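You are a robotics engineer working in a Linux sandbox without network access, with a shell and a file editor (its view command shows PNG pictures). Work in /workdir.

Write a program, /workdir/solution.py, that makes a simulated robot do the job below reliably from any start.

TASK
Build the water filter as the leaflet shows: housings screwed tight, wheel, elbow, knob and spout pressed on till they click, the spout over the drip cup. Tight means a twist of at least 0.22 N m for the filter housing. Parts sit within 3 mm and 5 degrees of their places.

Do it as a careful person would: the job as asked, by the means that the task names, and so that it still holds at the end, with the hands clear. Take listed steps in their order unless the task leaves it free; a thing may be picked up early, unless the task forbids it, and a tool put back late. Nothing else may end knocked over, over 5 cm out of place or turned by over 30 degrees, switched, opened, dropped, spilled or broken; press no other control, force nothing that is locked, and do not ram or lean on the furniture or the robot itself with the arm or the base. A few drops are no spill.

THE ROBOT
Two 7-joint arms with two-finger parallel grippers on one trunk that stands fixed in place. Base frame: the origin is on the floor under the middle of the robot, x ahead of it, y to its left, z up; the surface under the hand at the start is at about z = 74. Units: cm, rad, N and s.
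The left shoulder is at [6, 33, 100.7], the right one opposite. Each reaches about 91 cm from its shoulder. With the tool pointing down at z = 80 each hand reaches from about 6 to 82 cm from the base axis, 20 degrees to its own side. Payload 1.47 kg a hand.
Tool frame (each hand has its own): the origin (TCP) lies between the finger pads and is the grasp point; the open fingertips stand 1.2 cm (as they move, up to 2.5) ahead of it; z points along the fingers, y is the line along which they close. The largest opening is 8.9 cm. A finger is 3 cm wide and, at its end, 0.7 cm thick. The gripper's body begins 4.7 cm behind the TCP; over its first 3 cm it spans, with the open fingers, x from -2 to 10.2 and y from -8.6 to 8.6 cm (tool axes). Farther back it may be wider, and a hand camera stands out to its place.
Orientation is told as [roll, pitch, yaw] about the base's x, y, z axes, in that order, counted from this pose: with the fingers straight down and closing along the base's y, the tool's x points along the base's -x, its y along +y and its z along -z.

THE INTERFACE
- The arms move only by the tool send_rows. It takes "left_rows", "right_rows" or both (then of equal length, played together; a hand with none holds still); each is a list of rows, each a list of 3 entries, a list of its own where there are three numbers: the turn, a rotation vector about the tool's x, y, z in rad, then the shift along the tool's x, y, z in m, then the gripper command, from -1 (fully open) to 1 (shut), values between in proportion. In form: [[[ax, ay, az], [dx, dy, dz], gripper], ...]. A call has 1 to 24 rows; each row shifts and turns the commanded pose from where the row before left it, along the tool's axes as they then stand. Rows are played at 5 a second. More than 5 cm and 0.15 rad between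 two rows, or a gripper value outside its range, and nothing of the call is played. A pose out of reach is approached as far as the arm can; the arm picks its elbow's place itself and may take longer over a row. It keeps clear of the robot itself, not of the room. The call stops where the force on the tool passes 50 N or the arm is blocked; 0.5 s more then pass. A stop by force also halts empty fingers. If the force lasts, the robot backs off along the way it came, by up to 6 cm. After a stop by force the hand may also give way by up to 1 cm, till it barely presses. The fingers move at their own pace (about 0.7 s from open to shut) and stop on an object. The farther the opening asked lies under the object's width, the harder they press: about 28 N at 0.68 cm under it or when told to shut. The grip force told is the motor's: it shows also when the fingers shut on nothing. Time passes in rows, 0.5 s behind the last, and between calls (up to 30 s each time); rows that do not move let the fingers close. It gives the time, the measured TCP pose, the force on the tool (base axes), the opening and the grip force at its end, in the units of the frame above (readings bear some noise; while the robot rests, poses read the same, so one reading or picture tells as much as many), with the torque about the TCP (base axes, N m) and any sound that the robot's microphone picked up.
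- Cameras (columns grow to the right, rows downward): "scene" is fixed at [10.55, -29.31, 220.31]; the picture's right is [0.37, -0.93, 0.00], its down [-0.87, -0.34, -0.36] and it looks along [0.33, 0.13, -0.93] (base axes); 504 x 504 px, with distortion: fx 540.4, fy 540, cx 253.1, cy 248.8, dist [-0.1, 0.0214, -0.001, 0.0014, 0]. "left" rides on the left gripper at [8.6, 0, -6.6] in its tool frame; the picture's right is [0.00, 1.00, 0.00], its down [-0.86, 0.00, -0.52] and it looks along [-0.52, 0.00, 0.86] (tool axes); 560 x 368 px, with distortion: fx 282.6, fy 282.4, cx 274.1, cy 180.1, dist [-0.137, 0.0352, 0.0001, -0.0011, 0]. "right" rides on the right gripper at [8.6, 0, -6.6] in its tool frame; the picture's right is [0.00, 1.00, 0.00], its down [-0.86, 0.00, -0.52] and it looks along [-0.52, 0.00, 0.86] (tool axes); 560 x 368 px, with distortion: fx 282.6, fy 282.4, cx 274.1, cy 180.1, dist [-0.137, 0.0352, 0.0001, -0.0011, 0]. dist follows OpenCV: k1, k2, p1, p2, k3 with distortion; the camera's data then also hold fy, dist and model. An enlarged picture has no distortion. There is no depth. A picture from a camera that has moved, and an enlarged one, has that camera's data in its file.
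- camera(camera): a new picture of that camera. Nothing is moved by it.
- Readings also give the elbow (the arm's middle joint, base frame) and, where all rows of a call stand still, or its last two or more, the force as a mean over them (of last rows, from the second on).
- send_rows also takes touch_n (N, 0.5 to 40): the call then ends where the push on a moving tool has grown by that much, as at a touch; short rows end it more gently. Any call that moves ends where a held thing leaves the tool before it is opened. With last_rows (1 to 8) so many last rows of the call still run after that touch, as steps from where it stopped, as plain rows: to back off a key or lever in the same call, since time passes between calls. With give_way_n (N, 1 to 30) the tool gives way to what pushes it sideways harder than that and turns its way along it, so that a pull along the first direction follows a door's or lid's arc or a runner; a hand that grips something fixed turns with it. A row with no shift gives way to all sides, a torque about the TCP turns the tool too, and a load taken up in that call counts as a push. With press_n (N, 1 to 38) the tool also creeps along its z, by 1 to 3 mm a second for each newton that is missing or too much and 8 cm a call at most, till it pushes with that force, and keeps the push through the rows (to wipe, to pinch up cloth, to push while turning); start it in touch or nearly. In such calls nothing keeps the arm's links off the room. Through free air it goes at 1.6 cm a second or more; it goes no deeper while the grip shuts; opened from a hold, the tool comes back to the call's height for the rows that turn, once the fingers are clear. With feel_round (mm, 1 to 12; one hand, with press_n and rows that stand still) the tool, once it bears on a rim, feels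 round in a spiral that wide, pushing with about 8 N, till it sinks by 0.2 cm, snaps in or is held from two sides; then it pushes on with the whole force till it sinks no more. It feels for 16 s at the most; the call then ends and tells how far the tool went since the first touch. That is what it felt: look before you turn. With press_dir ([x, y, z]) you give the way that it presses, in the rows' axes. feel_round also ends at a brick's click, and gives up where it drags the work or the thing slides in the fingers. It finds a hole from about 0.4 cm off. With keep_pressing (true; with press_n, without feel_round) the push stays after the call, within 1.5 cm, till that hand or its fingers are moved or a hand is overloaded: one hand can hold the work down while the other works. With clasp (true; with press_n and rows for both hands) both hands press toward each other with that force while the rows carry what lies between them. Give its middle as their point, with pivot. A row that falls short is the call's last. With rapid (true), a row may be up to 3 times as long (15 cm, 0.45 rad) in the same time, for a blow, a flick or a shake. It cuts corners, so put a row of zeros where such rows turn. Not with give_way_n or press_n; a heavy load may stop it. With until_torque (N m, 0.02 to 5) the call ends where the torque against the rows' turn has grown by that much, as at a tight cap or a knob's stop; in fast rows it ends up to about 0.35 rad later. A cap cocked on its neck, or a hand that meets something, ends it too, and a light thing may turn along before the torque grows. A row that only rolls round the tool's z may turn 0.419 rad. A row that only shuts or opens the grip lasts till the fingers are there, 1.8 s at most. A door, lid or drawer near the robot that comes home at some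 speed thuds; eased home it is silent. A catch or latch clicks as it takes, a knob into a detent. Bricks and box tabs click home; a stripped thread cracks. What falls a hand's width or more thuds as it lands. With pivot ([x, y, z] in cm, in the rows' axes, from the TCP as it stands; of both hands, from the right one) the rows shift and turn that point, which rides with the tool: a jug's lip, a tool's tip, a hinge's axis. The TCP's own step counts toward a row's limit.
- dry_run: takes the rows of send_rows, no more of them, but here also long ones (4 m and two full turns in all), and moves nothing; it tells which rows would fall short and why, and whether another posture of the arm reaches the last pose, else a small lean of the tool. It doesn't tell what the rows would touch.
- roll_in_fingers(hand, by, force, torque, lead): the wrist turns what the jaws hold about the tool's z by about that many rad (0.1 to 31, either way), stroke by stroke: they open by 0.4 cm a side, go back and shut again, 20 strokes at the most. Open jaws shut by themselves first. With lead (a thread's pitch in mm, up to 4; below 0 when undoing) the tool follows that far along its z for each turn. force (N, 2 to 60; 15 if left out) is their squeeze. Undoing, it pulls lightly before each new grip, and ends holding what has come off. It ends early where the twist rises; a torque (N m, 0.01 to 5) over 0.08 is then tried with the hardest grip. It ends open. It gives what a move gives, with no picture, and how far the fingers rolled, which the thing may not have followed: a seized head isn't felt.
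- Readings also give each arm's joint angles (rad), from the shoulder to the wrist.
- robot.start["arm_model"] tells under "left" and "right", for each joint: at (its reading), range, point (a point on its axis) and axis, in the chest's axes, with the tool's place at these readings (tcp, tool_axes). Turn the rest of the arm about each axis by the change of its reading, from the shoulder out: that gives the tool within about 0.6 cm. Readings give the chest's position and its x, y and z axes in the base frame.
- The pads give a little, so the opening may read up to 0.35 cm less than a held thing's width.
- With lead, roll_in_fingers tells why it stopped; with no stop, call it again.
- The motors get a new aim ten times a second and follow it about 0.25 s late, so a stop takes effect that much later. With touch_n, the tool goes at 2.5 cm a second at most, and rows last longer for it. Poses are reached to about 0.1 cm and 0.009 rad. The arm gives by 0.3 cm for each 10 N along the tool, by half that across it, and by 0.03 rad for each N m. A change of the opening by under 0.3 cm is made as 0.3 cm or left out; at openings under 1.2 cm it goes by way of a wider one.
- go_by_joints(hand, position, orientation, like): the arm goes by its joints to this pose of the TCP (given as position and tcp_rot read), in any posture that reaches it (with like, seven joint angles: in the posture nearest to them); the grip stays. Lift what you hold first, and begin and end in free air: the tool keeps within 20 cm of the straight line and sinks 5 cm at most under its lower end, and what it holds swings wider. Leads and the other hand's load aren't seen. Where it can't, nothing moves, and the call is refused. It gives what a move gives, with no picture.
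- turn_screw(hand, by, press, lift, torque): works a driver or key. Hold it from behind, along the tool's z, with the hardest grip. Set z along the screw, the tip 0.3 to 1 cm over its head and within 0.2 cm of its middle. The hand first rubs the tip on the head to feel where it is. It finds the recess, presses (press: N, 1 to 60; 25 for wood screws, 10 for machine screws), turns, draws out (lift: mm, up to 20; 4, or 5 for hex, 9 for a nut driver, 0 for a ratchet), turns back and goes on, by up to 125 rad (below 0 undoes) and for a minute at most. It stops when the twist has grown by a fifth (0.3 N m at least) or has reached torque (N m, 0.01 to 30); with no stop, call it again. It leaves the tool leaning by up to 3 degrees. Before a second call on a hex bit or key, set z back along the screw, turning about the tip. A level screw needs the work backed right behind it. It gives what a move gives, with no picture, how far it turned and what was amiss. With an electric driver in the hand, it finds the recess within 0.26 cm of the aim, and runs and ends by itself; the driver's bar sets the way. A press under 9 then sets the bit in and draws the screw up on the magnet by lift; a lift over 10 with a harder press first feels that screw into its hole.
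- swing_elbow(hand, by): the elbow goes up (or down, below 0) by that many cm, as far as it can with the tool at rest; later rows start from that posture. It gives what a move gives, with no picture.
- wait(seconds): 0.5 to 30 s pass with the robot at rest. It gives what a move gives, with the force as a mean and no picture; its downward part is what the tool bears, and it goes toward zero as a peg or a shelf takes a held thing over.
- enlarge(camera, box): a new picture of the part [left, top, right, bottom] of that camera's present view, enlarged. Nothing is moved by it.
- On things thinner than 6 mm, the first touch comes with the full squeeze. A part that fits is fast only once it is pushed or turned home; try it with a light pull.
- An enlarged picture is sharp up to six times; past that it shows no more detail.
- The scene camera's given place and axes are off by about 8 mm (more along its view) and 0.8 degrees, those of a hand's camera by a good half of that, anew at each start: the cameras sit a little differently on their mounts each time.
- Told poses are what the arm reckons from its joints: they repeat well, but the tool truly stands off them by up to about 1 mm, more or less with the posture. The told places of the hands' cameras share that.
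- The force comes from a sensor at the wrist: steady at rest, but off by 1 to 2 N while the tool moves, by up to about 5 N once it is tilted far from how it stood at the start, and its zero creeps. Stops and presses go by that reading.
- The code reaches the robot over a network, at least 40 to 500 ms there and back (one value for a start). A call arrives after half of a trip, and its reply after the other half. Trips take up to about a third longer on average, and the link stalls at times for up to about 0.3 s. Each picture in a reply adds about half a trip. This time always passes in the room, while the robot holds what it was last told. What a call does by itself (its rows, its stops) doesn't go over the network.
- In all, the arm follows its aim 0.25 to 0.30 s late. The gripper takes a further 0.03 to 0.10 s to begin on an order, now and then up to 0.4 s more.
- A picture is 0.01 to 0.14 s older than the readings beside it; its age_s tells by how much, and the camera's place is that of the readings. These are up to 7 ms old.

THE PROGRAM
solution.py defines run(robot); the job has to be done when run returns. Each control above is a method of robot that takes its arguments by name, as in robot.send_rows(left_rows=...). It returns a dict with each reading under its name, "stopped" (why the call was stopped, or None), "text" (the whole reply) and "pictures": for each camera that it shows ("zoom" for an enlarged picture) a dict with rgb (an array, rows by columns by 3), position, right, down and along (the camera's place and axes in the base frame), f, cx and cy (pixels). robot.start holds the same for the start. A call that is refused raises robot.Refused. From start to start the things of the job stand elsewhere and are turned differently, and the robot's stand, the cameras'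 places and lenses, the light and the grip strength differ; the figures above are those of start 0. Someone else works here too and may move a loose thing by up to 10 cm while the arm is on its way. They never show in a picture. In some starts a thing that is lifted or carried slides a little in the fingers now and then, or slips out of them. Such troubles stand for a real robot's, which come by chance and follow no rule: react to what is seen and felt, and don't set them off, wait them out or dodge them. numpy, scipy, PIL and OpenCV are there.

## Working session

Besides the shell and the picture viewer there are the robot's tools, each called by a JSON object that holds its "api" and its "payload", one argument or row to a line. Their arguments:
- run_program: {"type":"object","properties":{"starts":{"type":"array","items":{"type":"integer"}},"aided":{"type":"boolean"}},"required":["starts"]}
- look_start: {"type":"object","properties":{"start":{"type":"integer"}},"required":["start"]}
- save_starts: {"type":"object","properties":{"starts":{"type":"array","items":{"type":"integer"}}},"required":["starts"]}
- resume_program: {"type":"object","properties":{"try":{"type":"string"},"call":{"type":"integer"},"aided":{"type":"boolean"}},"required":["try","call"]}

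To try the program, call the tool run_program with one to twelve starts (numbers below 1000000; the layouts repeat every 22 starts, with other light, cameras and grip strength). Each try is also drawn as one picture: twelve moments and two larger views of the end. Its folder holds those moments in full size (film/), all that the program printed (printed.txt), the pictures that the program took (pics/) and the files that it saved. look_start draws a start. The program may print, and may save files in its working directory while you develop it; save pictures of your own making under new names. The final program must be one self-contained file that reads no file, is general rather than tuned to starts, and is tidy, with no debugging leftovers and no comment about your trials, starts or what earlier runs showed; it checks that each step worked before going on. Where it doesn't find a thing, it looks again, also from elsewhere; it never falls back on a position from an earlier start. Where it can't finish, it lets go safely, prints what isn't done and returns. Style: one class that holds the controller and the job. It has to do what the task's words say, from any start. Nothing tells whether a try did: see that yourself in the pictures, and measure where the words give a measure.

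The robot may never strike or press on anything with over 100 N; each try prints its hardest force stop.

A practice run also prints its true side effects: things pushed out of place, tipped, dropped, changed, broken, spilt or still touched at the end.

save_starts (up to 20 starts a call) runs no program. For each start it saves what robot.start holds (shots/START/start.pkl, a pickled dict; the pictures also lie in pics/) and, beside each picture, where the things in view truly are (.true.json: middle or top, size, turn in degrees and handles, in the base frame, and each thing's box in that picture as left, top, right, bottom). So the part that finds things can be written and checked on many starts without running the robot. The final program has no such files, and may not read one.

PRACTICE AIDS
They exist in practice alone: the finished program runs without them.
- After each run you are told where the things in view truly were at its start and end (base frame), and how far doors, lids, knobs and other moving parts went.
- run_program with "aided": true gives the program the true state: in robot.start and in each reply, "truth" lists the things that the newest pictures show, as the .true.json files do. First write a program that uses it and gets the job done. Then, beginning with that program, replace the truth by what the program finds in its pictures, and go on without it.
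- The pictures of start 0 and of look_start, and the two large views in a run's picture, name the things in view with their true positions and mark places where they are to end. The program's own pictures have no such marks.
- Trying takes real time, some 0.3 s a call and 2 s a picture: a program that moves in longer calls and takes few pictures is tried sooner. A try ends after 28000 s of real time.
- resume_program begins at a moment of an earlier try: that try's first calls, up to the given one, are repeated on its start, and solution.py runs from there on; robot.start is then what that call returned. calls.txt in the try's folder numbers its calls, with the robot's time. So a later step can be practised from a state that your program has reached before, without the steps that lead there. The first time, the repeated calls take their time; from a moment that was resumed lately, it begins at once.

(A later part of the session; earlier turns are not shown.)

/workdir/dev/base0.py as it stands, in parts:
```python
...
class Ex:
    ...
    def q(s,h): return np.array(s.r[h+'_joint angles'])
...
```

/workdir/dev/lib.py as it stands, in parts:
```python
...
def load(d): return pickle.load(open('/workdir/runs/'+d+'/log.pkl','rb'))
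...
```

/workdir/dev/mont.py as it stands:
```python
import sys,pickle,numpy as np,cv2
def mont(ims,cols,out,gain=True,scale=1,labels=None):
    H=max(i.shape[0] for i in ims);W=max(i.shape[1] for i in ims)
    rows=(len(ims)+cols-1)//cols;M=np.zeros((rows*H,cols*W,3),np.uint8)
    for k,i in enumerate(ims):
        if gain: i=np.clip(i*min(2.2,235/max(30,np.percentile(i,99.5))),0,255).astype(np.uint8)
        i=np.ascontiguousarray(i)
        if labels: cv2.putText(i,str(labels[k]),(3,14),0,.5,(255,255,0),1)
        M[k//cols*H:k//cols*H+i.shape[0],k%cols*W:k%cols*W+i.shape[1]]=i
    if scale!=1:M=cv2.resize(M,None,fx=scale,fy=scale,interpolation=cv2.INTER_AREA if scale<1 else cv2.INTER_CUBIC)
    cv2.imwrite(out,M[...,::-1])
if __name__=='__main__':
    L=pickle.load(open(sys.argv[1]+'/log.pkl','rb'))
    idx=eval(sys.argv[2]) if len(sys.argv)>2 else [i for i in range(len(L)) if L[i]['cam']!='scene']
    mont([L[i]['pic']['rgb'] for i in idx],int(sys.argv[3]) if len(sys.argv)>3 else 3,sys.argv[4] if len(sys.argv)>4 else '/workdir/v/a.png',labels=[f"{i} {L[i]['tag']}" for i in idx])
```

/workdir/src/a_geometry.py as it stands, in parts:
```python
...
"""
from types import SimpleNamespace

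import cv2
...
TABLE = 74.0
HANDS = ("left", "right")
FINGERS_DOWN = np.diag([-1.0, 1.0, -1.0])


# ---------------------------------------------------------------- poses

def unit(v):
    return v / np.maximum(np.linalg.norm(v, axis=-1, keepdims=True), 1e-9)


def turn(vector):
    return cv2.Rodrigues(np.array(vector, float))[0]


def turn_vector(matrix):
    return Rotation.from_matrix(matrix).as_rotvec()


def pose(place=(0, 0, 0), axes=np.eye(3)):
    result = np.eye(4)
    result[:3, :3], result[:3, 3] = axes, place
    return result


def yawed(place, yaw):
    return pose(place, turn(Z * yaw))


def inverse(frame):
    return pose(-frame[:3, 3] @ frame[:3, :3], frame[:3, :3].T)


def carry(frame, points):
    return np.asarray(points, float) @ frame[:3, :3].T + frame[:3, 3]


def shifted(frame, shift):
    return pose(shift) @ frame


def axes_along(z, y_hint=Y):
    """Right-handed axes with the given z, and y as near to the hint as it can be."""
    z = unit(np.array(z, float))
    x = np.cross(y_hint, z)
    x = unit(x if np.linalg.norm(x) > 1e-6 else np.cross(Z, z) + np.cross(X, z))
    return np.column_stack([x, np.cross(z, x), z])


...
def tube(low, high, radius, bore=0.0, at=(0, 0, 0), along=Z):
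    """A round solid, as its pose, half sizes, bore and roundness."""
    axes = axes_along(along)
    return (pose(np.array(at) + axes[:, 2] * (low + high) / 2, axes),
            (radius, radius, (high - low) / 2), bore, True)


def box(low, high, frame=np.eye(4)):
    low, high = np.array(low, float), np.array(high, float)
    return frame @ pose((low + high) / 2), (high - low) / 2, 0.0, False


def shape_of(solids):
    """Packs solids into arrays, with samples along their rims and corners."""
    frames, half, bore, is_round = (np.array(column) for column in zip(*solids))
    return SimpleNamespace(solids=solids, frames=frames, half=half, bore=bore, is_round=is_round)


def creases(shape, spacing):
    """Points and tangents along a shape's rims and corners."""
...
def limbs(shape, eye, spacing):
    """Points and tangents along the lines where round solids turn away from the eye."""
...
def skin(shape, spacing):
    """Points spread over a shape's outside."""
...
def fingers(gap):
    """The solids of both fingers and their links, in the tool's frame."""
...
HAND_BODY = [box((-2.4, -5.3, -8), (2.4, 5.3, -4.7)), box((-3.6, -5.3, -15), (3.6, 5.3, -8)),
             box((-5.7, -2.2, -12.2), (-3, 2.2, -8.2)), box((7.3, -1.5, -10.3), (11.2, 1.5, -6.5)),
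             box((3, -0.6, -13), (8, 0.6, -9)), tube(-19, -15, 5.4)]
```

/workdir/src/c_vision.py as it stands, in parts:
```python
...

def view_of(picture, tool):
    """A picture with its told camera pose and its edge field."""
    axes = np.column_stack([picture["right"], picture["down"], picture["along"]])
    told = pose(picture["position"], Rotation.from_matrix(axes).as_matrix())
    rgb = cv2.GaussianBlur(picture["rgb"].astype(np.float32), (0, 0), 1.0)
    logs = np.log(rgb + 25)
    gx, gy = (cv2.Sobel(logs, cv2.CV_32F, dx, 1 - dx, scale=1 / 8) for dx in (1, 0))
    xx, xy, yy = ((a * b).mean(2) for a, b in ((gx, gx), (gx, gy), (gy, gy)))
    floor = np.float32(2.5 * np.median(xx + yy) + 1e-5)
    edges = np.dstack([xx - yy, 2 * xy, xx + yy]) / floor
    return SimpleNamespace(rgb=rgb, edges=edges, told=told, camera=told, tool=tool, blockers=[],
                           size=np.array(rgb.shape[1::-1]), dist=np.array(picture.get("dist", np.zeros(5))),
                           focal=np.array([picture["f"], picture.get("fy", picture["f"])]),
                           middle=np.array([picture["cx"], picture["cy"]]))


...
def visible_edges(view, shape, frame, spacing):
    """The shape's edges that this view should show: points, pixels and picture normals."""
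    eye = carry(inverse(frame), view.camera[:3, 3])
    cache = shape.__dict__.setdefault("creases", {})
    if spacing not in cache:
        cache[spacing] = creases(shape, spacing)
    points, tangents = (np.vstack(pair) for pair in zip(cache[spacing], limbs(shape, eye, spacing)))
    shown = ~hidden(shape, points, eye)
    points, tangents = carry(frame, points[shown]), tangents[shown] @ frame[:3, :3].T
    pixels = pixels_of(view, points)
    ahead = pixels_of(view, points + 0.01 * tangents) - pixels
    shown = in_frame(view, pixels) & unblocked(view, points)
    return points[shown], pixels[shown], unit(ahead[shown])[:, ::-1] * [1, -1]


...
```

View /workdir/v/a.png

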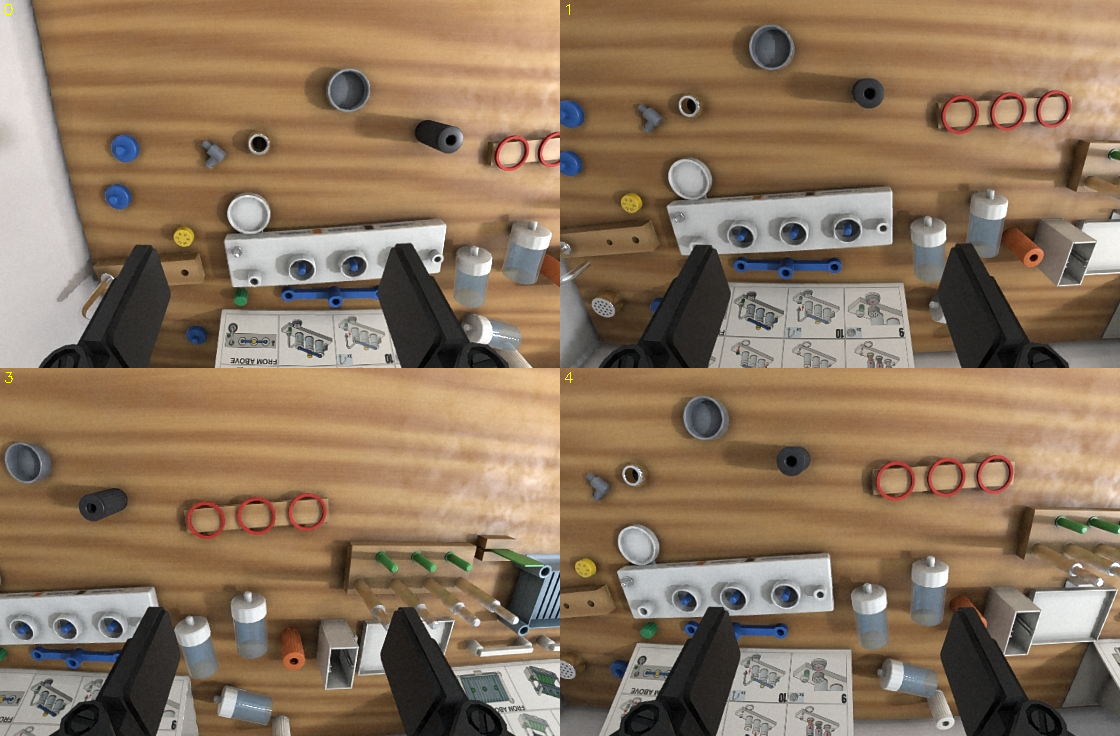

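```bash
cd /workdir; python - <<'E'
import pickle,json
s=pickle.load(open('shots/0/start.pkl','rb'))
for h in('left','right'):
    print(h,{k:v for k,v in s['arm_model'][h].items()})
for n in range(20):
    s=pickle.load(open(f'shots/{n}/start.pkl','rb'))
    seen={}
    for c in ['scene','left','right']:
        for t in json.load(open(f'shots/{n}/pics/000_{c}.true.json'))['things']: seen[(t['name'],tuple(t['centre']))]=t
    o=[]
    for t in seen.values():
        nm=t['name']
        if 'base' in nm:o.insert(0,'B(%d,%d,%d)'%(*t['centre'][:2],t['yaw']))
        elif 'housing' in nm:o.append('H(%d,%d,y%d,t%d)'%(*t['centre'][:2],t['yaw'],t['tilt']))
        elif t['tilt']>2 or t['centre'][0]>78:o.append('%s(%d,%d,t%d)'%(nm[:9],*t['centre'][:2],t['tilt']))
    print(n,[round(v,1) for v in s['chest position']],round(s['chest axes'][0][1],3),*o)
E
cat dev/ov.py | head -30
```

```text
left {'at': [0.69778, -0.22619, -0.23719, 2.06577, -0.05445, 1.29643, -2.65936], 'range': [[-3.05433, 3.05433], [-2.02458, 2.05949], [-3.05433, 3.05433], [-0.05236, 3.15905], [-3.05433, 3.05433], [-1.65806, 3.10669], [-3.05433, 3.05433]], 'point': [[6.0, 33.0, 0.0], [6.0, 33.0, 0.0], [0.96, 37.22, 28.55], [5.57, 34.97, 29.7], [36.85, 19.12, 27.86], [36.85, 19.12, 27.86], [43.58, 15.6, 18.16]], 'axis': [[0.0, 0.0, -1.0], [0.6425, 0.7663, 0.0], [0.1719, -0.1441, -0.9745], [0.449, 0.892, -0.0527], [-0.8532, 0.4455, 0.2711], [0.4628, 0.8865, -0.0004], [0.0003, 0.0003, 1.0]], 'slides': [False, False, False, False, False, False, False], 'tcp': [43.58, 15.59, 3.18], 'tool_axes': [[-1.0, -0.0011, 0.0003], [-0.0011, 1.0, -0.0003], [-0.0003, -0.0003, -1.0]]}
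right {'at': [1.35438, -0.63949, -0.79238, 2.17538, -0.44244, 1.45892, -2.41693], 'range': [[-3.05433, 3.05433], [-2.02458, 2.05949], [-3.05433, 3.05433], [-0.05236, 3.15905], [-3.05433, 3.05433], [-1.65806, 3.10669], [-3.05433, 3.05433]], 'point': [[6.0, -33.0, 0.0], [6.0, -33.0, 0.0], [2.25, -50.08, 23.51], [6.53, -47.99, 25.71], [34.81, -27.41, 28.86], [34.81, -27.41, 28.86], [40.51, -22.38, 19.16]], 'axis': [[0.0, 0.0, 1.0], [-0.9767, 0.2147, 0.0], [-0.1281, -0.5829, 0.8024], [-0.5631, 0.7087, 0.4249], [0.7445, 0.6583, -0.1114], [-0.6625, 0.7491, -0.0007], [0.0007, -0.0003, -1.0]], 'slides': [False, False, False, False, False, False, False], 'tcp': [40.52, -22.38, 4.18], 'tool_axes': [[-1.0, 0.0005, -0.0007], [0.0005, 1.0, -0.0003], [0.0007, -0.0003, -1.0]]}
0 [0.0, -0.0, 100.7] 0.0 B(62,-14,-86) sediment (92,25,t0) cartridge(86,-40,t0) drip grid(86,-51,t0) H(65,19,y3,t90) H(70,10,y9,t90)
1 [0.0, -0.0, 100.7] 0.0 B(61,-8,-90) H(46,34,y89,t90) H(84,23,y92,t90)
2 [-0.0, 0.0, 100.7] 0.0 B(62,-2,-94) H(85,24,y6,t90) H(86,37,y155,t90)
3 [0.0, -0.0, 100.7] 0.0 B(61,-3,-90) sediment (83,21,t0) H(72,28,y-57,t90) H(43,31,y-135,t90)
4 [0.0, -0.0, 100.7] 0.0 B(62,-3,-90) H(82,23,y-5,t90) H(78,35,y22,t90)
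5 [0.0, -0.0, 100.7] 0.0 B(48,0,176) drip cup(85,-33,t0) H(66,33,y-96,t90) H(89,29,y-88,t90)
6 [-0.0, -0.0, 100.7] 0.0 B(61,-3,-90) drip grid(79,-30,t0) H(89,27,y-163,t90) H(75,31,y36,t90)
7 [0.0, -0.0, 100.7] 0.0 B(62,-4,-92) sediment (91,37,t0) H(86,26,y-141,t90) H(39,8,y-134,t90)
8 [0.0, 0.0, 100.7] 0.0 B(51,0,-1) sediment (87,35,t0) cartridge(83,-33,t0) drip cup(91,-31,t0) H(39,24,y141,t90) H(63,35,y-111,t90)
9 [0.0, 0.0, 100.7] 0.0 B(60,-3,-92) cartridge(80,-32,t0) H(69,24,y-133,t90) H(74,36,y160,t90)
10 [-0.0, 0.0, 100.7] 0.0 B(49,1,-172) cartridge(84,-33,t0) cartridge(90,-43,t0) H(43,34,y115,t90) H(74,25,y83,t90)
11 [0.0, 0.0, 100.7] 0.0 B(62,-8,97) spout col(83,-44,t0) H(88,29,y145,t90) H(65,22,y79,t90)
12 [0.0, 0.0, 100.7] 0.0 B(52,0,180) cartridge(79,-43,t0) H(77,28,y83,t90) H(50,12,y-1,t90)
13 [0.0, 0.0, 100.7] 0.0 B(61,-3,-90) H(40,18,y-23,t90) H(70,22,y-85,t90)
14 [0.0, -0.0, 100.7] 0.0 B(61,-3,-90) cartridge(78,-33,t0) H(87,28,y29,t90) H(40,19,y28,t90)
15 [0.0, -0.0, 100.7] 0.0 B(61,-3,-90) carbon ca(86,23,t0) spout col(84,-36,t0) H(73,14,y-84,t90) H(86,33,y32,t90)
16 [0.0, 0.0, 100.7] 0.0 B(61,-3,-90) cartridge(81,-36,t0) spout col(88,-28,t0) H(68,33,y-3,t90) H(82,29,y101,t90)
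17 [-0.0, 0.0, 100.7] 0.0 B(61,-8,-90) sediment (79,18,t0) H(80,10,y-172,t90) H(85,31,y-95,t90)
18 [-0.0, 0.0, 100.7] 0.0 B(61,-13,-90) mineral c(87,14,t0) spout col(85,-39,t0) H(36,17,y30,t90) H(63,19,y-2,t90)
19 [-0.0, -0.0, 100.7] 0.0 B(61,-3,-90) drip grid(80,-36,t0) H(88,32,y159,t90) H(78,25,y86,t90)
from kin import *;from cam import *;from mont import mont
import pickle
def spheres(arm,q):
    p,R,P,A,F=arm.fk(q);sh,el,wr,fl=P[1],P[3],P[5],P[6]
    out=[]
    def seg(a,b,r,n): out.extend((a+(b-a)*t,r) for t in np.linspace(0,1,n))
    up=P[2]-sh;fore=A[4]*np.sign(A[4]@(wr-el))
    s4=np.cross(el-sh,wr-el);s4=A[3]*np.sign(A[3]@s4)   # +y when reaching forward
    s6=A[5]*np.sign(A[5]@arm.A[5]*0+1)*np.sign(arm.A[5][1])
    s2=A[1]*np.sign(arm.A[1][1])
    seg(sh,sh+s2*7,6.2,2);seg(sh+s2*3,P[2],6,5)
    seg(el,el-s4*7.5,5.2,3)
    root=wr-fore*34.25
    seg(el-s4*7,root+fore*14,5.2,4)
    seg(root+fore*14,wr-fore*13,5,3)
    seg(wr-fore*13-s6*2,wr-s6*6,4.5,4)
    seg(wr,wr-s6*3,4.8,2)
    seg(fl-R[:,2]*11,fl+R[:,2]*1,4.6,4)
    return out
if __name__=='__main__':
    ims=[]
    for s in(0,4,10,12,14,19):
        st=pickle.load(open(f'../shots/{s}/start.pkl','rb'));p=st['pictures']['scene'];im=cv2.resize(p['rgb'],None,fx=1.3,fy=1.3)
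        for h in('left','right'):
            a=Arm(st,h)
            for c,r in spheres(a,a.q0):
                z=(c-p['position'])@p['along'];u=proj(p,c)[0]*1.3
                if abs(u).max()<2000:cv2.circle(im,tuple(int(v) for v in u),int(r/z*p['f']*1.3),(255,0,0),1)
        ims.append(im)
    mont(ims,3,'../v/a.png')
```

```bash
cd /workdir; python dev/mont.py runs/007_start16 "[42,43,44,45]" 2 v/a.png
```

```text
(no output)
```

View /workdir/v/a.png

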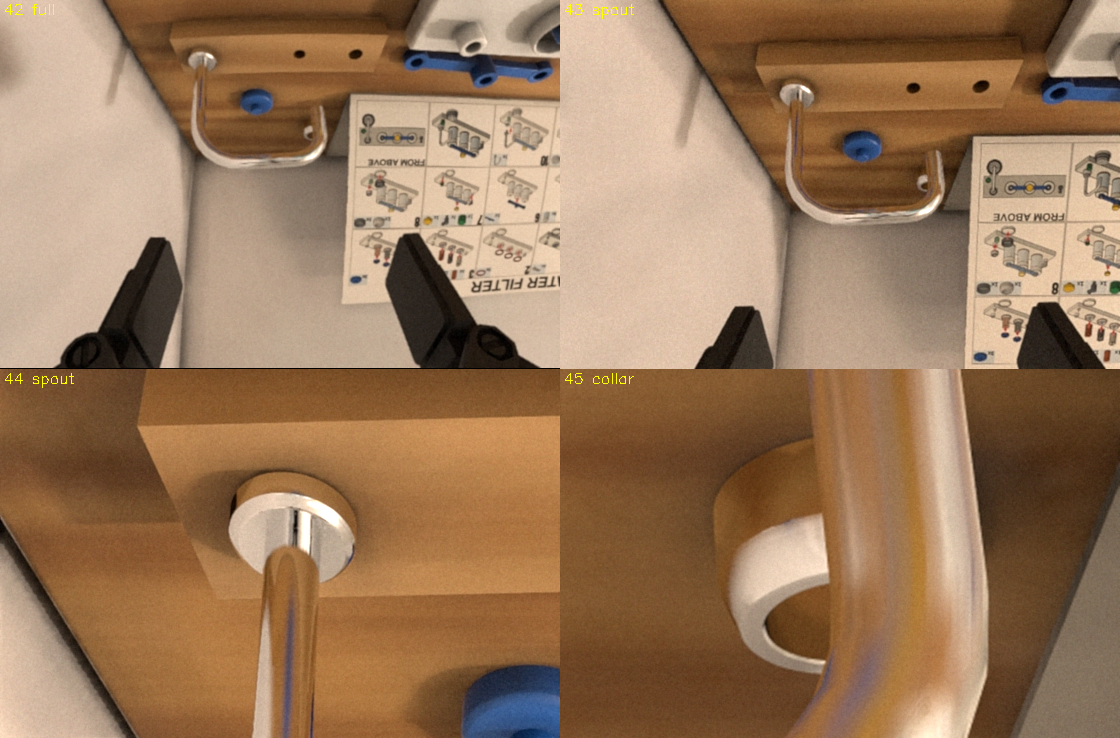

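```bash
cd /workdir; cat > src/b_parts.py <<'E'


# ---------------------------------------------------------------- the kit

def hold(width, top, floors, spins=(0.0,), middle=(0, 0, 0), cost=0.0):
    """A place for the jaws: its width, its top, and the heights the fingers may reach down to."""
    return SimpleNamespace(width=width, top=top, floors=floors, spins=spins, middle=middle, cost=cost)


def kind(name, colours, holds=(), symmetry=24, rests=(), **solids):
    """A kind of thing. Its solids come by colour; rests are the turns it may lie in besides upright."""
    shape = shape_of([solid for group in solids.values() for solid in group])
    shape.colours = [colour for colour, group in solids.items() for _ in group]
    shape.skin = skin(shape, 0.2)
    tilts = [np.eye(3)] + [turn(np.radians(rest)) for rest in rests]
    rests = [pose(-Z * (shape.skin @ tilt[2]).min(), tilt) for tilt in tilts]
    return SimpleNamespace(name=name, shape=shape, holds=holds, symmetry=symmetry, rests=rests, grasps=None)


def bend(middle, radius, first, last, thickness):
    """A pipe's bend in the y-z plane, as short tubes."""
    angles = np.linspace(first, last, 5)
    knots = middle + radius * np.c_[0 * angles, np.cos(angles), np.sin(angles)]
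    return [tube(0, np.linalg.norm(b - a), thickness, at=a, along=b - a) for a, b in zip(knots, knots[1:])]


STAGES = [np.array([x, 0.67, 0]) for x in (-10.95, -2.55, 5.85)]
INLET, OUTLET = np.array([-16.41, 0.67, 0]), np.array([13.73, 2.07, 0])
VALVE, HOLDER = np.array([16.17, -2.77, 0]), np.array([13.74, -8.455, 0])
SIDE, OTHER_SIDE, OVER = (0, 90, 0), (0, -90, 0), (0, 180, 0)

BASE = kind("base", 0, symmetry=1,
            white=[box((-18, -4.74, 0.3), (18, 4.74, 2.8)), tube(2.8, 4.75, 1.1, 0.62, OUTLET),
                   tube(2.8, 4.4, 1.01, 0.51, INLET), tube(0.3, 1.44, 3.44, 2.98, HOLDER),
                   tube(0.3, 0.7, 2.98, at=HOLDER), *(tube(2.8, 4.35, 2.27, 1.95, at) for at in STAGES)],
            blue=[tube(2.8, 4.6, 0.62, at=at) for at in STAGES],
            chrome=[tube(2.8, 3.2, 0.87, at=VALVE), tube(3.2, 4.33, 0.39, at=VALVE)])
RING = kind("sealing ring", 0, [hold(5.56, 0.5, (0.0,))], red=[tube(0, 0.48, 2.78, 2.33)])
SEDIMENT, CARBON, MINERAL = (
    kind(f"{name} cartridge", 0, [hold(3.56, 7.0, (4.4, 2.4))], rests=[SIDE], **{colour: [tube(0, 7, 1.78, 0.63)]})
    for name, colour in (("sediment", "white"), ("carbon", "black"), ("mineral", "orange")))
CAP = kind("cartridge cap", 0, [hold(1.38, 2.15, (1.1,)), hold(4.32, 1.0, (0.25,), cost=1.0)],
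           blue=[tube(0, 1, 2.16), tube(1, 2.15, 0.69)])
HOUSING = kind("filter housing", 0, [hold(5.52, 9.25, (7.1,)), hold(5.38, 7.0, (3.6,), cost=1.0)], rests=[SIDE],
               glass=[tube(0, 7, 2.69)], white=[tube(7, 9.25, 2.76), tube(9.25, 10.75, 0.6)])
BAR = kind("top bar", 0, [hold(2.62, 2.75, (1.2,), np.arange(12) * np.pi / 6)], symmetry=2,
           blue=[tube(0, 2.75, 1.31, 0.63), *(solid for side in (-1, 1) for solid in (
               tube(0, 1.15, 1.3, 0.63, X * side * 8.4), box((side * 4.2 - 3.1, -0.79, 0.1), (side * 4.2 + 3.1, 0.79, 1.06))))])
KNOB = kind("knob", 0, [hold(2.36, 2.15, (0.5,))], rests=[SIDE, OVER], green=[tube(0, 2.15, 1.18)])
WHEEL = kind("wheel", 0, [hold(3.24, 2.17, (1.15,))], rests=[OVER], yellow=[tube(0, 1.05, 0.6), tube(1.05, 2.17, 1.62)])
ELBOW = kind("elbow", 0, [hold(1.83, 3.5, (1.6,), (np.pi / 2, -np.pi / 2)),
                          hold(3.3, 3.3, (1.6, 1.0, 0.4), (0, np.pi), (0, 0.74, 0), 0.5)],
             symmetry=1, rests=[SIDE, OTHER_SIDE],
             grey=[tube(0, 1.25, 0.5), tube(1.25, 3.5, 0.915), tube(0.6, 2.05, 0.64, at=Z * 2.67, along=Y),
                   tube(2.05, 2.39, 0.75, at=Z * 2.67, along=Y)])
COLLAR = kind("spout collar", 0, [hold(3.5, 1.4, (0.25,))], chrome=[tube(0, 1.3, 1.75, 1.15), tube(1.3, 1.95, 1.4, 1.15)])
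CUP = kind("drip cup", 0, [hold(5.86, 2.17, (0.9,))], grey=[tube(0, 2.17, 2.93, 2.6), tube(0, 0.3, 2.6)])
GRID = kind("drip grid", 0, [hold(5.14, 2.55, (1.9, 0.5))], chrome=[tube(0, 2.55, 2.57)])
SPOUT = kind("spout", 0, [hold(1.2, 12.0, (9.0,), (np.pi / 2, -np.pi / 2))], symmetry=1,
             chrome=[tube(0, 1.5, 0.6), tube(1.5, 2.0, 1.3), tube(2.0, 9.7, 0.6),
                     *bend(np.array([0, -3, 9.7]), 3, 0, np.pi / 2, 0.6), tube(3, 7.5, 0.6, at=Z * 12.7, along=-Y),
                     *bend(np.array([0, -7.5, 9.7]), 3, np.pi / 2, np.pi, 0.6), tube(8.1, 9.7, 0.6, at=Y * -10.5)])
E
cat > src/d_planning.py <<'E'


# ---------------------------------------------------------------- arms

LEVERS = np.array([60, 60, 45, 45, 25, 25, 12])
BALL_POINTS = unit(np.array([X, -X, Y, -Y, -Z, X - Z, -X - Z, Y - Z, -Y - Z]))


def arm_of(start, hand):
    """An arm's joints as twists in the base frame, and balls that cover its links."""
    model = start["arm_model"][hand]
    chest = pose(start["chest position"], np.transpose(start["chest axes"]))
    points, axes = carry(chest, model["point"]), unit(np.array(model["axis"]) @ chest[:3, :3].T)
    twists = np.zeros((7, 4, 4))
    twists[:, :3, :3], twists[:, :3, 3] = np.cross(np.eye(3), axes[:, None]), np.cross(points, axes)
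    tool = chest @ pose(model["tcp"], Rotation.from_matrix(np.transpose(model["tool_axes"])).as_matrix())
    side = 1 if hand == "left" else -1
    shoulder, elbow, wrist, flange = points[[1, 3, 5, 6]]
    fore, out = axes[4] * np.sign(axes[4] @ (wrist - elbow)), side * axes
    runs = [(2, (shoulder + points[2]) / 2, points[2], 6.0, 3), (3, elbow, elbow + 7.5 * out[3], 5.2, 2),
            (3, elbow + 7 * out[3], wrist - 20 * fore, 5.2, 3), (3, wrist - 16 * fore, wrist - 13 * fore, 5.0, 2),
            (4, wrist - 13 * fore + 2 * out[5], wrist + 6 * out[5], 4.5, 4), (5, wrist, wrist + 3 * out[5], 4.8, 2),
            (5, flange - 11 * tool[:3, 2], flange, 4.6, 3)]
    link, middle, radius = (np.array(column) for column in zip(*(
        (link, middle, radius) for link, a, b, radius, count in runs for middle in np.linspace(a, b, count))))
    return SimpleNamespace(side=side, shoulder=shoulder, rest=np.array(model["at"]), twists=twists, tool=tool,
                           limits=np.transpose(model["range"]) + [[0.1], [-0.1]], points=points, axes=axes,
                           link=link, middle=middle, radius=radius)


def link_motions(arm, joints):
    """How each link has moved from the arm's rest, for a list of postures."""
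    change = (np.atleast_2d(joints) - arm.rest)[..., None, None]
    motions = np.eye(4) + np.sin(change) * arm.twists + (1 - np.cos(change)) * (arm.twists @ arm.twists)
    for index in range(1, 7):
        motions[:, index] = motions[:, index - 1] @ motions[:, index]
    return motions


def tools_at(arm, joints):
    return link_motions(arm, joints)[:, 6] @ arm.tool


def arm_points(arm, joints):
    motions = link_motions(arm, joints)[:, arm.link]
    middles = (motions[..., :3, :3] @ arm.middle[..., None])[..., 0] + motions[..., :3, 3]
    return (middles[:, :, None] + arm.radius[:, None, None] * BALL_POINTS).reshape(len(middles), -1, 3)


def solve_joints(arm, tools, joints, swivel=None, rounds=12):
    """Postures near the given ones that reach the tool poses, and whether they do.

    With swivel, the third joint is drawn to that angle and the last one may wrap round.
    """
    joints = np.array(np.broadcast_to(joints, (len(tools), 7)))
    low, high = arm.limits.copy()
    if swivel is not None:
        low[6], high[6] = -np.inf, np.inf
    for count in range(rounds):
        motions = link_motions(arm, joints)
        reached = motions[:, 6] @ arm.tool
        axes = (motions[..., :3, :3] @ arm.axes[..., None])[..., 0]
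        points = (motions[..., :3, :3] @ arm.points[..., None])[..., 0] + motions[..., :3, 3]
        jacobian = np.concatenate([np.cross(axes, reached[:, None, :3, 3] - points) / 30, axes], -1)
        twist = Rotation.from_matrix(tools[:, :3, :3] @ reached[:, :3, :3].swapaxes(1, 2)).as_rotvec()
        error = np.c_[(tools[:, :3, 3] - reached[:, :3, 3]) / 30, twist]
        step = np.zeros_like(joints)
        if swivel is not None and count < rounds - 5:
            step[:, 2] = swivel - joints[:, 2]
        wanted = error[..., None] - jacobian.swapaxes(1, 2) @ step[..., None]
        step += (jacobian @ np.linalg.solve(jacobian.swapaxes(1, 2) @ jacobian + 1e-3 * np.eye(6), wanted))[..., 0]
        joints = (joints + step / np.abs(step / 0.5).max(1, keepdims=True).clip(1)).clip(low, high)
    joints[:, 6] = (joints[:, 6] + np.pi) % (2 * np.pi) - np.pi
    return joints, (np.linalg.norm(error, axis=1) < 0.003) & (np.abs(joints[:, 6]) <= arm.limits[1, 6] + 1e-6)


def first_guess(arm, tools):
    """Rough postures with the elbow up, from which the tool poses can be solved."""
    away = tools[:, :3, 3] - 22 * tools[:, :3, 2] - arm.shoulder
    stretch = np.linalg.norm(away, axis=1) / 70
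    joints = np.zeros((len(tools), 7))
    joints[:, 0] = -arm.side * np.arctan2(away[:, 1], away[:, 0])
    joints[:, 1], joints[:, 3], joints[:, 5] = 1.6 * stretch - 0.8, 3.2 - 2.2 * stretch, 1.2
    relative = tools_at(arm, joints)[:, :3, :3].swapaxes(1, 2) @ tools[:, :3, :3]
    sense = np.sign(arm.axes[6] @ arm.tool[:3, 2])
    joints[:, 6] = sense * np.arctan2(relative[:, 1, 0] - relative[:, 0, 1], relative[:, 0, 0] + relative[:, 1, 1])
    return joints


# ---------------------------------------------------------------- room to move

FLOOR_LOW, FLOOR_CELL, FLOOR_SIZE = np.array([-30.0, -90.0]), 0.25, np.array([560, 720])
MARGINS = np.array([0.15, 0.5, 1.0, 2.0])
BLOCKED = 1000.0


def cells_of(points):
    cells = ((points[..., :2] - FLOOR_LOW) / FLOOR_CELL).astype(int).clip(0, FLOOR_SIZE - 1)
    return cells[..., 0], cells[..., 1]


def relief_of(ground, things):
    """The height of all that stands on each cell of the table, widened by each of the margins."""
    heights = ground.copy()
    for thing in things:
        points = carry(thing.frame, thing.kind.shape.skin)
        np.maximum.at(heights, cells_of(points), points[:, 2].astype(np.float32))
    sizes = 2 * np.round(MARGINS / FLOOR_CELL - 0.15).astype(int) + 1
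    return np.dstack([cv2.dilate(heights, cv2.getStructuringElement(cv2.MORPH_ELLIPSE, (n, n))) for n in sizes])


def crowding(relief, points, costs=(BLOCKED, 3.0, 1.0, 0.3), above=0.05):
    """For each set of points, the cost of the margins that it does not keep."""
    return (relief[cells_of(points)] + above > points[..., 2:]).any(-2) @ np.array(costs)


def spread(tools, points):
    return points @ tools[:, :3, :3].swapaxes(1, 2) + tools[:, None, :3, 3]


@cache
def finger_points(gap):
    return skin(shape_of(fingers(gap)), 0.7)


BODY_POINTS = skin(shape_of(HAND_BODY), 1.3)


def hand_points(gap):
    return np.vstack([finger_points(round(gap, 1)), BODY_POINTS])


def postures_for(arm, relief, tools, nearby=()):
    """The best posture for each tool pose, and its cost.

    nearby holds lists of poses which the arm must also reach from there, by rows.
    """
    swivels = np.array([0.0, -0.6, 0.6])
    count = len(tools)
    tools, swivel = np.tile(tools, (len(swivels), 1, 1)), np.repeat(swivels, count)
    joints, reached = solve_joints(arm, tools, first_guess(arm, tools), swivel, 18)
    costs = np.where(reached, 0.4 * np.abs(swivel), BLOCKED)
    for others in (None, *nearby):
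        live = np.flatnonzero(costs < BLOCKED)
        if not len(live):
            break
        there = joints[live]
        if others is not None:
            there, reached = solve_joints(arm, others[live % count], there, rounds=6)
            costs[live] += BLOCKED * (~reached | (np.abs(there - joints[live]).max(1) > 0.9))
        strain = 4 * (0.75 - there[:, 3]).clip(0) + 2 * (np.abs(there[:, 6]) - 2.6).clip(0)
        costs[live] += (crowding(relief, arm_points(arm, there), (BLOCKED, BLOCKED, 6, 2), 1.0) + strain) / (1 + len(nearby))
    best = costs.reshape(-1, count).argmin(0) * count + np.arange(count)
    return joints[best], np.where(costs[best] < BLOCKED / 4, costs[best], BLOCKED)
E
python - <<'E'
import re
s=open('/workdir/src/a_geometry.py').read()
s=s.replace('from types import SimpleNamespace\n','from functools import cache\nfrom types import SimpleNamespace\n');open('/workdir/src/a_geometry.py','w').write(s)
s=open('/workdir/src/c_vision.py').read()
s=s.replace('''    cache = shape.__dict__.setdefault("creases", {})
    if spacing not in cache:
        cache[spacing] = creases(shape, spacing)
    points, tangents = (np.vstack(pair) for pair in zip(cache[spacing], limbs(shape, eye, spacing)))''','''    if spacing not in shape.creases:
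        shape.creases[spacing] = creases(shape, spacing)
    points, tangents = (np.vstack(pair) for pair in zip(shape.creases[spacing], limbs(shape, eye, spacing)))''');open('/workdir/src/c_vision.py','w').write(s)
s=open('/workdir/src/a_geometry.py').read()
s=s.replace('bore=bore, is_round=is_round)','bore=bore, is_round=is_round, creases={})').replace('Packs solids into arrays, with samples along their rims and corners.','Packs solids into arrays.');open('/workdir/src/a_geometry.py','w').write(s)
s=open('/workdir/src/b_parts.py').read()
s=s.replace('def kind(name, colours, ','def kind(name, ');s=re.sub(r'kind\((f?"[^"]+"), 0, ',r'kind(\1, ',s);open('/workdir/src/b_parts.py','w').write(s)
E
cat > dev/t1.py <<'E'
import time;t=time.time()
from lib import *
print('load',time.time()-t)
st=pickle.load(open('../shots/0/start.pkl','rb'))
for h in HANDS:
    a=arm_of(st,h)
    ground=np.full(FLOOR_SIZE,TABLE,np.float32)
    t=time.time();R=relief_of(ground,[SimpleNamespace(kind=BASE,frame=yawed((64,-3,74),-1.57))]);print('relief',time.time()-t)
    for P in([50,20,76],[75,28,76],[88,30,76],[92.6,25.4,80],[35,5,76],[35,35,76]):
      for tilt in (0,30,45,60):
        P2=np.array(P)*[1,a.side,1]
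        tools=np.array([pose(P2,turn(Y*-np.radians(tilt))@turn(Z*y)@FINGERS_DOWN) for y in np.arange(24)*np.pi/12])
        t=time.time();q,c=postures_for(a,R,tools,[pose(Z*6)@tools,tools@pose(-9*Z)])
        i=c.argmin()
        if h=='left':print(h,P,tilt,(c<BLOCKED).sum(),c[i].round(2),q[i].round(2),'%.3f'%(time.time()-t))
        else:print((c<BLOCKED).sum(),end=' ')
E
cd dev; python t1.py
```

```text
load 0.4030189514160156
relief 0.021097660064697266
left [50, 20, 76] 0 23 0.0 [ 0.29  0.34  0.    2.29 -0.    0.52 -2.59] 0.017
left [50, 20, 76] 30 20 0.24 [-0.39  0.37  0.59  2.41 -1.97  0.28 -1.12] 0.015
left [50, 20, 76] 45 22 0.0 [ 0.32  0.29  0.01  2.47 -2.57  0.43 -0.3 ] 0.015
left [50, 20, 76] 60 22 0.0 [ 0.41  0.33  0.02  2.61 -2.64  0.86 -0.12] 0.013
left [75, 28, 76] 0 24 0.0 [ 0.07  1.05  0.    1.04 -0.    1.05 -2.55] 0.016
left [75, 28, 76] 30 24 0.0 [ 0.1   0.79 -0.04  1.75 -0.13  0.08 -2.41] 0.015
left [75, 28, 76] 45 24 0.0 [ 0.16  0.85 -0.06  1.87  0.16 -0.36 -2.39] 0.015
left [75, 28, 76] 60 24 0.0 [ 0.13  0.98 -0.01  1.88  0.15 -0.77 -2.4 ] 0.015
left [88, 30, 76] 0 0 1000.0 [ 0.04  1.28  0.    0.62 -0.    1.22 -3.1 ] 0.008
left [88, 30, 76] 30 24 0.0 [ 0.04  1.28 -0.    0.81 -0.04  0.53 -2.55] 0.015
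left [88, 30, 76] 45 24 0.0 [ 0.06  1.2  -0.04  1.13 -0.07  0.02 -2.49] 0.015
left [88, 30, 76] 60 24 0.0 [ 0.08  1.29 -0.02  1.18  0.13 -0.38 -2.42] 0.015
left [92.6, 25.4, 80] 0 0 1000.0 [ 0.09  1.26  0.    0.55 -0.    1.29 -3.05] 0.008
left [92.6, 25.4, 80] 30 0 1000.0 [ 0.1   1.61 -0.02  0.09 -0.04  0.91 -3.02] 0.008
left [92.6, 25.4, 80] 45 24 0.38 [ 0.09  1.45 -0.    0.53 -0.17  0.38 -2.13] 0.015
left [92.6, 25.4, 80] 60 23 0.0 [ 0.2   1.42 -0.25  0.81  0.07 -0.11 -2.4 ] 0.015
left [35, 5, 76] 0 23 0.0 [ 0.77  0.2   0.    2.5  -0.    0.44 -2.37] 0.016
left [35, 5, 76] 30 21 0.0 [ 0.82  0.18 -0.    2.57 -1.54  0.37 -0.86] 0.015
left [35, 5, 76] 45 22 0.0 [ 0.99  0.21  0.    2.6  -1.81  0.65 -0.45] 0.015
left [35, 5, 76] 60 22 0.0 [ 1.16  0.33  0.    2.62 -1.86  0.98 -0.22] 0.015
left [35, 35, 76] 0 23 0.0 [-0.07 -0.09  0.    2.89 -0.    0.34 -2.42] 0.016
left [35, 35, 76] 30 0 1000.0 [-0.16  0.11 -0.    3.06 -0.13 -0.7   3.1 ] 0.008
left [35, 35, 76] 45 0 1000.0 [-0.18  0.74  0.    3.06 -0.12 -1.52  3.02] 0.008
left [35, 35, 76] 60 0 1000.0 [-2.55  0.07 -2.95  3.06 -2.8   1.11  0.2 ] 0.008
relief 0.011067867279052734
23 20 22 22 24 24 24 24 0 24 24 24 0 0 24 23 23 21 22 22 24 0 0 0 
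```

```bash
cd /workdir; cat >> src/d_planning.py <<'E'


def parked(joints):
    """A folded posture in front of the arm's own shoulder."""
    return np.array([0.1, -0.55, 0.0, 2.3, 0.0, 1.45, np.clip(joints[6], -2.6, 2.6)])


def ways_out(arm, joints):
    """Postures through which a move can leave or reach this one: higher, and nearer the shoulder."""
    tool, home = tools_at(arm, [joints, parked(joints)])
    inward = (home - tool)[:3, 3] * [1, 1, 0]
    tools = np.array([shifted(tool, Z * up + inward * share)
                      for up, share in ((6, 0), (14, 0), (6, 0.15), (14, 0.15), (22, 0.15), (14, 0.4), (24, 0.4))])
    postures, reached = solve_joints(arm, tools, joints, rounds=8)
    return [joints, *postures[reached], parked(joints)]


def effort(first, second):
    return np.linalg.norm((second - first) * LEVERS, axis=-1)


def routes_between(arm, relief, start, goal, carried):
    """Lists of postures that lead from start to goal, the clearest and shortest first."""
    @cache
    def cost_of(first, second):
        first, second = np.array(first), np.array(second)
        length = effort(first, second)
        steps = np.linspace(first, second, int(length / 2.5) + 2)[1:]
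        hand = crowding(relief, spread(tools_at(arm, steps), carried), (BLOCKED, 60, 25, 10), 1.5)
        links = crowding(relief, arm_points(arm, steps), (BLOCKED, 200, 25, 5), 2.0)
        return (length > 0) * (length + 8 + hand.sum() + links.sum())

    routes = [(start, a, b, goal) for a in ways_out(arm, start) for b in ways_out(arm, goal)]
    ranked = []
    for length, index in sorted((effort(np.array(r[:-1]), np.array(r[1:])).sum(), i) for i, r in enumerate(routes)):
        if len(ranked) > 2 and length > ranked[2][0]:
            break
        route = routes[index]
        ranked = sorted(ranked + [(sum(cost_of(tuple(a), tuple(b)) for a, b in zip(route, route[1:])), index)])
    return [(cost, routes[index]) for cost, index in ranked[:3]]
E
cat > src/e_robot.py <<'E'


# ---------------------------------------------------------------- the robot and its job

class Failure(Exception):
    """A step did not work."""


class FilterBuilder:
    def __init__(self, robot):
        self.robot, self.state = robot, robot.start
        self.arms = {hand: arm_of(robot.start, hand) for hand in HANDS}
        self.openings = dict.fromkeys(HANDS, WIDEST)
        self.mounts = {hand: SimpleNamespace(told=inverse(self.tool(hand)) @ camera_of(robot.start["pictures"][hand]),
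                                             error=np.eye(4)) for hand in HANDS}
        self.things = []
        self.load = None
        self.ground = np.full(FLOOR_SIZE, 200, np.float32)
        (x0, x1), (y0, y1) = cells_of(np.array([[-30, -48], [78, 50]]))
        self.ground[x0:x1, y0:y1] = TABLE + 16

    # ------------------------------------------------------------ moving

    def call(self, control, **arguments):
        self.state = getattr(self.robot, control)(**arguments)
        return self.state

    def tool(self, hand):
        axes = Rotation.from_euler("xyz", self.state[f"{hand}_tcp_rot"]).as_matrix() @ FINGERS_DOWN
        return pose(self.state[f"{hand}_position"], axes)

    def joints(self, hand):
        return np.array(self.state[f"{hand}_joint angles"])

    def gap(self, hand):
        return self.state[f"{hand}_finger_gap"]

    def relief(self, *left_out):
        left_out += (self.load,)
        return relief_of(self.ground, [t for t in self.things if not any(t is other for other in left_out)])

    def send(self, hand, steps, **options):
        """Plays turns and shifts in the tool's axes; tells why they stopped, if they did."""
        grip = float(np.clip(1 - 2 * self.openings[hand] / WIDEST, -1, 1))
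        rows = [[[float(a) for a in twist], [float(d) / 100 for d in shift], grip] for twist, shift in steps]
        for first in range(0, len(rows), 24):
            if self.call("send_rows", **{f"{hand}_rows": rows[first:first + 24]}, **options)["stopped"]:
                break
        return self.state["stopped"]

    def glide(self, hand, goal, step=2.5, **options):
        """Moves the tool on a straight line."""
        tool = self.tool(hand)
        twist, shift = turn_vector(tool[:3, :3].T @ goal[:3, :3]), (goal - tool)[:3, 3] @ tool[:3, :3]
        count = int(max(np.linalg.norm(shift) / step, np.linalg.norm(twist) / 0.12)) + 1
        steps = [(twist / count, shift @ turn(twist * index / count) / count) for index in range(count)]
        return self.send(hand, steps, **options)

    def set_opening(self, hand, opening):
        self.openings[hand] = np.clip(opening, 0, WIDEST)
        self.send(hand, [STILL])

    def travel(self, hand, joints, tool=None):
        """Takes the arm to a posture, clear of all that is known to be in the way."""
        for other in HANDS:
            if other != hand and np.abs(parked(self.joints(other)) - self.joints(other))[:6].max() > 0.1:
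                self.follow(other, parked(self.joints(other)), None)
        self.follow(hand, joints, tool)

    def follow(self, hand, goal, tool):
        arm, carried = self.arms[hand], hand_points(self.gap(hand))[::2]
        if self.load is not None and self.load.hand == hand:
            carried = np.vstack([carried, carry(self.load.in_hand, self.load.kind.shape.skin[::25])])
        for attempt in range(3):
            routes = routes_between(arm, self.relief(), self.joints(hand), goal, carried)
            route = routes[min(attempt, len(routes) - 1)][1]
            self.note("route", hand, [round(cost) for cost, _ in routes])
            stops = [stop for a, b in zip(route, route[1:]) if effort(a, b) > 0
                     for stop in np.linspace(a, b, int(np.abs(b - a)[:6].max() / 1.3) + 2)[1:]]
            tools = tools_at(arm, stops)
            if tool is not None:
                tools[-1] = tool
            try:
                for stop, there in zip(stops, tools):
                    angles = Rotation.from_matrix(there[:3, :3] @ FINGERS_DOWN).as_euler("xyz")
                    if self.call("go_by_joints", hand=hand, position=there[:3, 3].tolist(),
                                 orientation=angles.tolist(), like=stop.tolist())["stopped"]:
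                        raise Failure(f"the {hand} arm was stopped on its way")
                return
            except self.robot.Refused as refusal:
                self.note("refused", refusal)
        raise Failure(f"the {hand} arm found no way")

    # ------------------------------------------------------------ looking

    def picture(self, hand):
        """A new view from a hand's camera."""
        view = view_of(self.call("camera", camera=hand)["pictures"][hand], self.tool(hand))
        view.hand, view.camera = hand, view.told @ self.mounts[hand].error
        view.blockers = [(shape_of(fingers(self.gap(hand))), view.tool, 0.3)]
        return view

    def look_at(self, point, distance, hands=HANDS, earlier=()):
        """A view of the point: from overhead where that can be, and unlike the earlier ones."""
        ways = [Z] + [turn(Z * around) @ turn(Y * lean) @ Z for lean in (0.35, 0.7) for around in EIGHTHS]
        cameras = np.array([pose(point + distance * way, axes_along(-way, turn(Z * roll) @ Y) @ turn(-0.1 * X))
                            for way in ways for roll in EIGHTHS])
        relief, options = self.relief(), []
        sight = point + (cameras[:, None, :3, 3] - point) * np.linspace(0.2, 1, 25)[:, None]
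        costs = 4 * (1 + cameras[:, 2, 2]) + crowding(self.relief()[..., :1] * (len(self.things) > 0), sight, [6.0])
        for view in earlier:
            costs += 4 * (1 - np.linalg.norm(cameras[:, :3, 3] - view.camera[:3, 3], axis=1) / (0.6 * distance)).clip(0)
            costs += 1.5 * (cameras[:, :3, 0] @ view.camera[:3, 0]).clip(0)
        for hand in hands:
            arm, tools = self.arms[hand], cameras @ inverse(self.mounts[hand].told)
            total = costs + 2 * (1 + tools[:, 2, 2]) + BLOCKED * (arm.side * tools[:, 1, 3] < -CROSSING)
            total += crowding(relief, spread(tools, hand_points(self.gap(hand))[::3]), (0, 0, BLOCKED, 5), 3.0)
            live = np.flatnonzero(total < BLOCKED)
            if len(live):
                joints, strain = postures_for(arm, relief, tools[live])
                total = total[live] + strain + effort(self.joints(hand), joints) / 80
                options.append((total.min(), hand, joints[total.argmin()], tools[live[total.argmin()]]))
        cost, hand, joints, tool = min(options, key=lambda option: option[0], default=(BLOCKED,) * 4)
        if cost >= BLOCKED:
            raise Failure(f"no view of {np.round(point[:2])}")
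        self.travel(hand, joints, tool)
        return self.picture(hand)

    def note(self, *words):
        pass
E
python - <<'E'
s=open('/workdir/src/a_geometry.py').read()
s=s.replace('FINGERS_DOWN = np.diag([-1.0, 1.0, -1.0])\n','''FINGERS_DOWN = np.diag([-1.0, 1.0, -1.0])
WIDEST = 8.88
CROSSING = 20
STILL = (np.zeros(3), np.zeros(3))
EIGHTHS = np.arange(8) * np.pi / 4
''');open('/workdir/src/a_geometry.py','w').write(s)
s=open('/workdir/src/c_vision.py').read()
s=s.replace('''def view_of(picture, tool):
    """A picture with its told camera pose and its edge field."""
    axes = np.column_stack([picture["right"], picture["down"], picture["along"]])
    told = pose(picture["position"], Rotation.from_matrix(axes).as_matrix())
''','''def camera_of(picture):
    axes = np.column_stack([picture["right"], picture["down"], picture["along"]])
    return pose(picture["position"], Rotation.from_matrix(axes).as_matrix())


def view_of(picture, tool):
    """A picture with its told camera pose and its edge field."""
    told = camera_of(picture)
''');open('/workdir/src/c_vision.py','w').write(s)
E
cat > dev/dbg.py <<'E'


import pickle, time, sys, json, traceback
np.set_printoptions(precision=2, suppress=True, linewidth=200)
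class Dbg(FilterBuilder):
    def __init__(s, robot):
        s.out = open('out.txt', 'w', buffering=1); s.pics = []; s.n = 0; s.truth = []; s.t0 = time.time()
        s.resumed = 'arm_model' not in robot.start
        if s.resumed:
            old = pickle.load(open('/workdir/shots/0/start.pkl', 'rb'))
            class R:
                start = old
            super().__init__(R); s.robot, s.state = robot, robot.start
        else: super().__init__(robot)
        s.keep(robot.start)
    def keep(s, r):
        for t in r.get('truth') or []:
            s.truth = [o for o in s.truth if not (o['name'] == t['name'] and np.linalg.norm(np.subtract(o['centre'], t['centre'])) < 1)] + [t]
    def note(s, *w): print('   ', *w, file=s.out)
    def call(s, control, **k):
        try: r = super().call(control, **k)
        except s.robot.Refused as e:
            print('REFUSED', control, e, file=s.out); raise
        s.n += 1; s.keep(r)
        h = k.get('hand') or k.get('camera') or ('left' if 'left_rows' in k else 'right')
        if control in ('camera', 'enlarge'):
            p = r['pictures'][h if control == 'camera' else 'zoom']
            q = dict(p); q['rgb'] = cv2.imencode('.png', p['rgb'])[1]
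            s.pics.append(dict(n=s.n, cam=h, pic=q, tool=s.tool(h) if h != 'scene' else None, gap=s.gap(h) if h != 'scene' else None, truth=r.get('truth'),
                               error=s.mounts[h].error if h != 'scene' else None, things=[(t.kind.name, t.frame.copy()) for t in s.things]))
            print(s.n, 'pic', len(s.pics) - 1, h, file=s.out)
        else:
            o = {a: b for a, b in k.items() if not a.endswith('rows') and a not in ('hand', 'position', 'orientation', 'like')}
            extra = [l for l in r['text'].split('\n') if l and not l.startswith(('t:', 'left_', 'right_', 'chest', 'truth'))]
            print(s.n, control[:4], h[0], o or '', 'p', np.array(r[h + '_position']), 'F', np.array(r[h + '_wrist_force']).round(1), 'M', np.array(r[h + '_moment']), 'g', r[h + '_finger_gap'], r[h + '_grip_force'], r['stopped'] or '', ' '.join(extra)[:400], file=s.out)
        return r
    def save(s):
        s.note('real %.0f s, cpu %.0f s, sim %.0f s' % (time.time() - s.t0, time.process_time(), s.state['t']))
        pickle.dump(dict(pics=s.pics, truth=s.truth), open('log.pkl', 'wb'))
def run(robot):
    s = Dbg(robot)
    try: main(s)
    except Exception: traceback.print_exc(file=s.out); print(traceback.format_exc()[-600:])
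    finally: s.save()
E
cat > mk.sh <<'E'
cat src/[a-h]_*.py dev/dbg.py $1 > solution.py; python -m py_compile solution.py
E
cat > dev/x1.py <<'E'
def main(s):
    for hand in HANDS[::-1]:
        side = s.arms[hand].side
        for x, y in ((48, 26), (80, 30), (60, 0)):
            s.look_at(np.array([x, side * y, TABLE]), 42, [hand])
        b = [t for t in s.truth if 'base' in t['name']][0]
        B = yawed((*b['centre'][:2], TABLE), np.radians(b['yaw'])) @ pose((0, 3.55, 0))
        s.note('base', B[:3, 3])
        s.ground[s.ground < 100] = TABLE + 12
        vs = []
        for i in range(3): vs.append(s.look_at(B[:3, 3] + 3 * Z, 27, [hand], vs))
        s.ground[s.ground < 100] = TABLE + 16
E
sh mk.sh dev/x1.py
```

```text
(no output)
```

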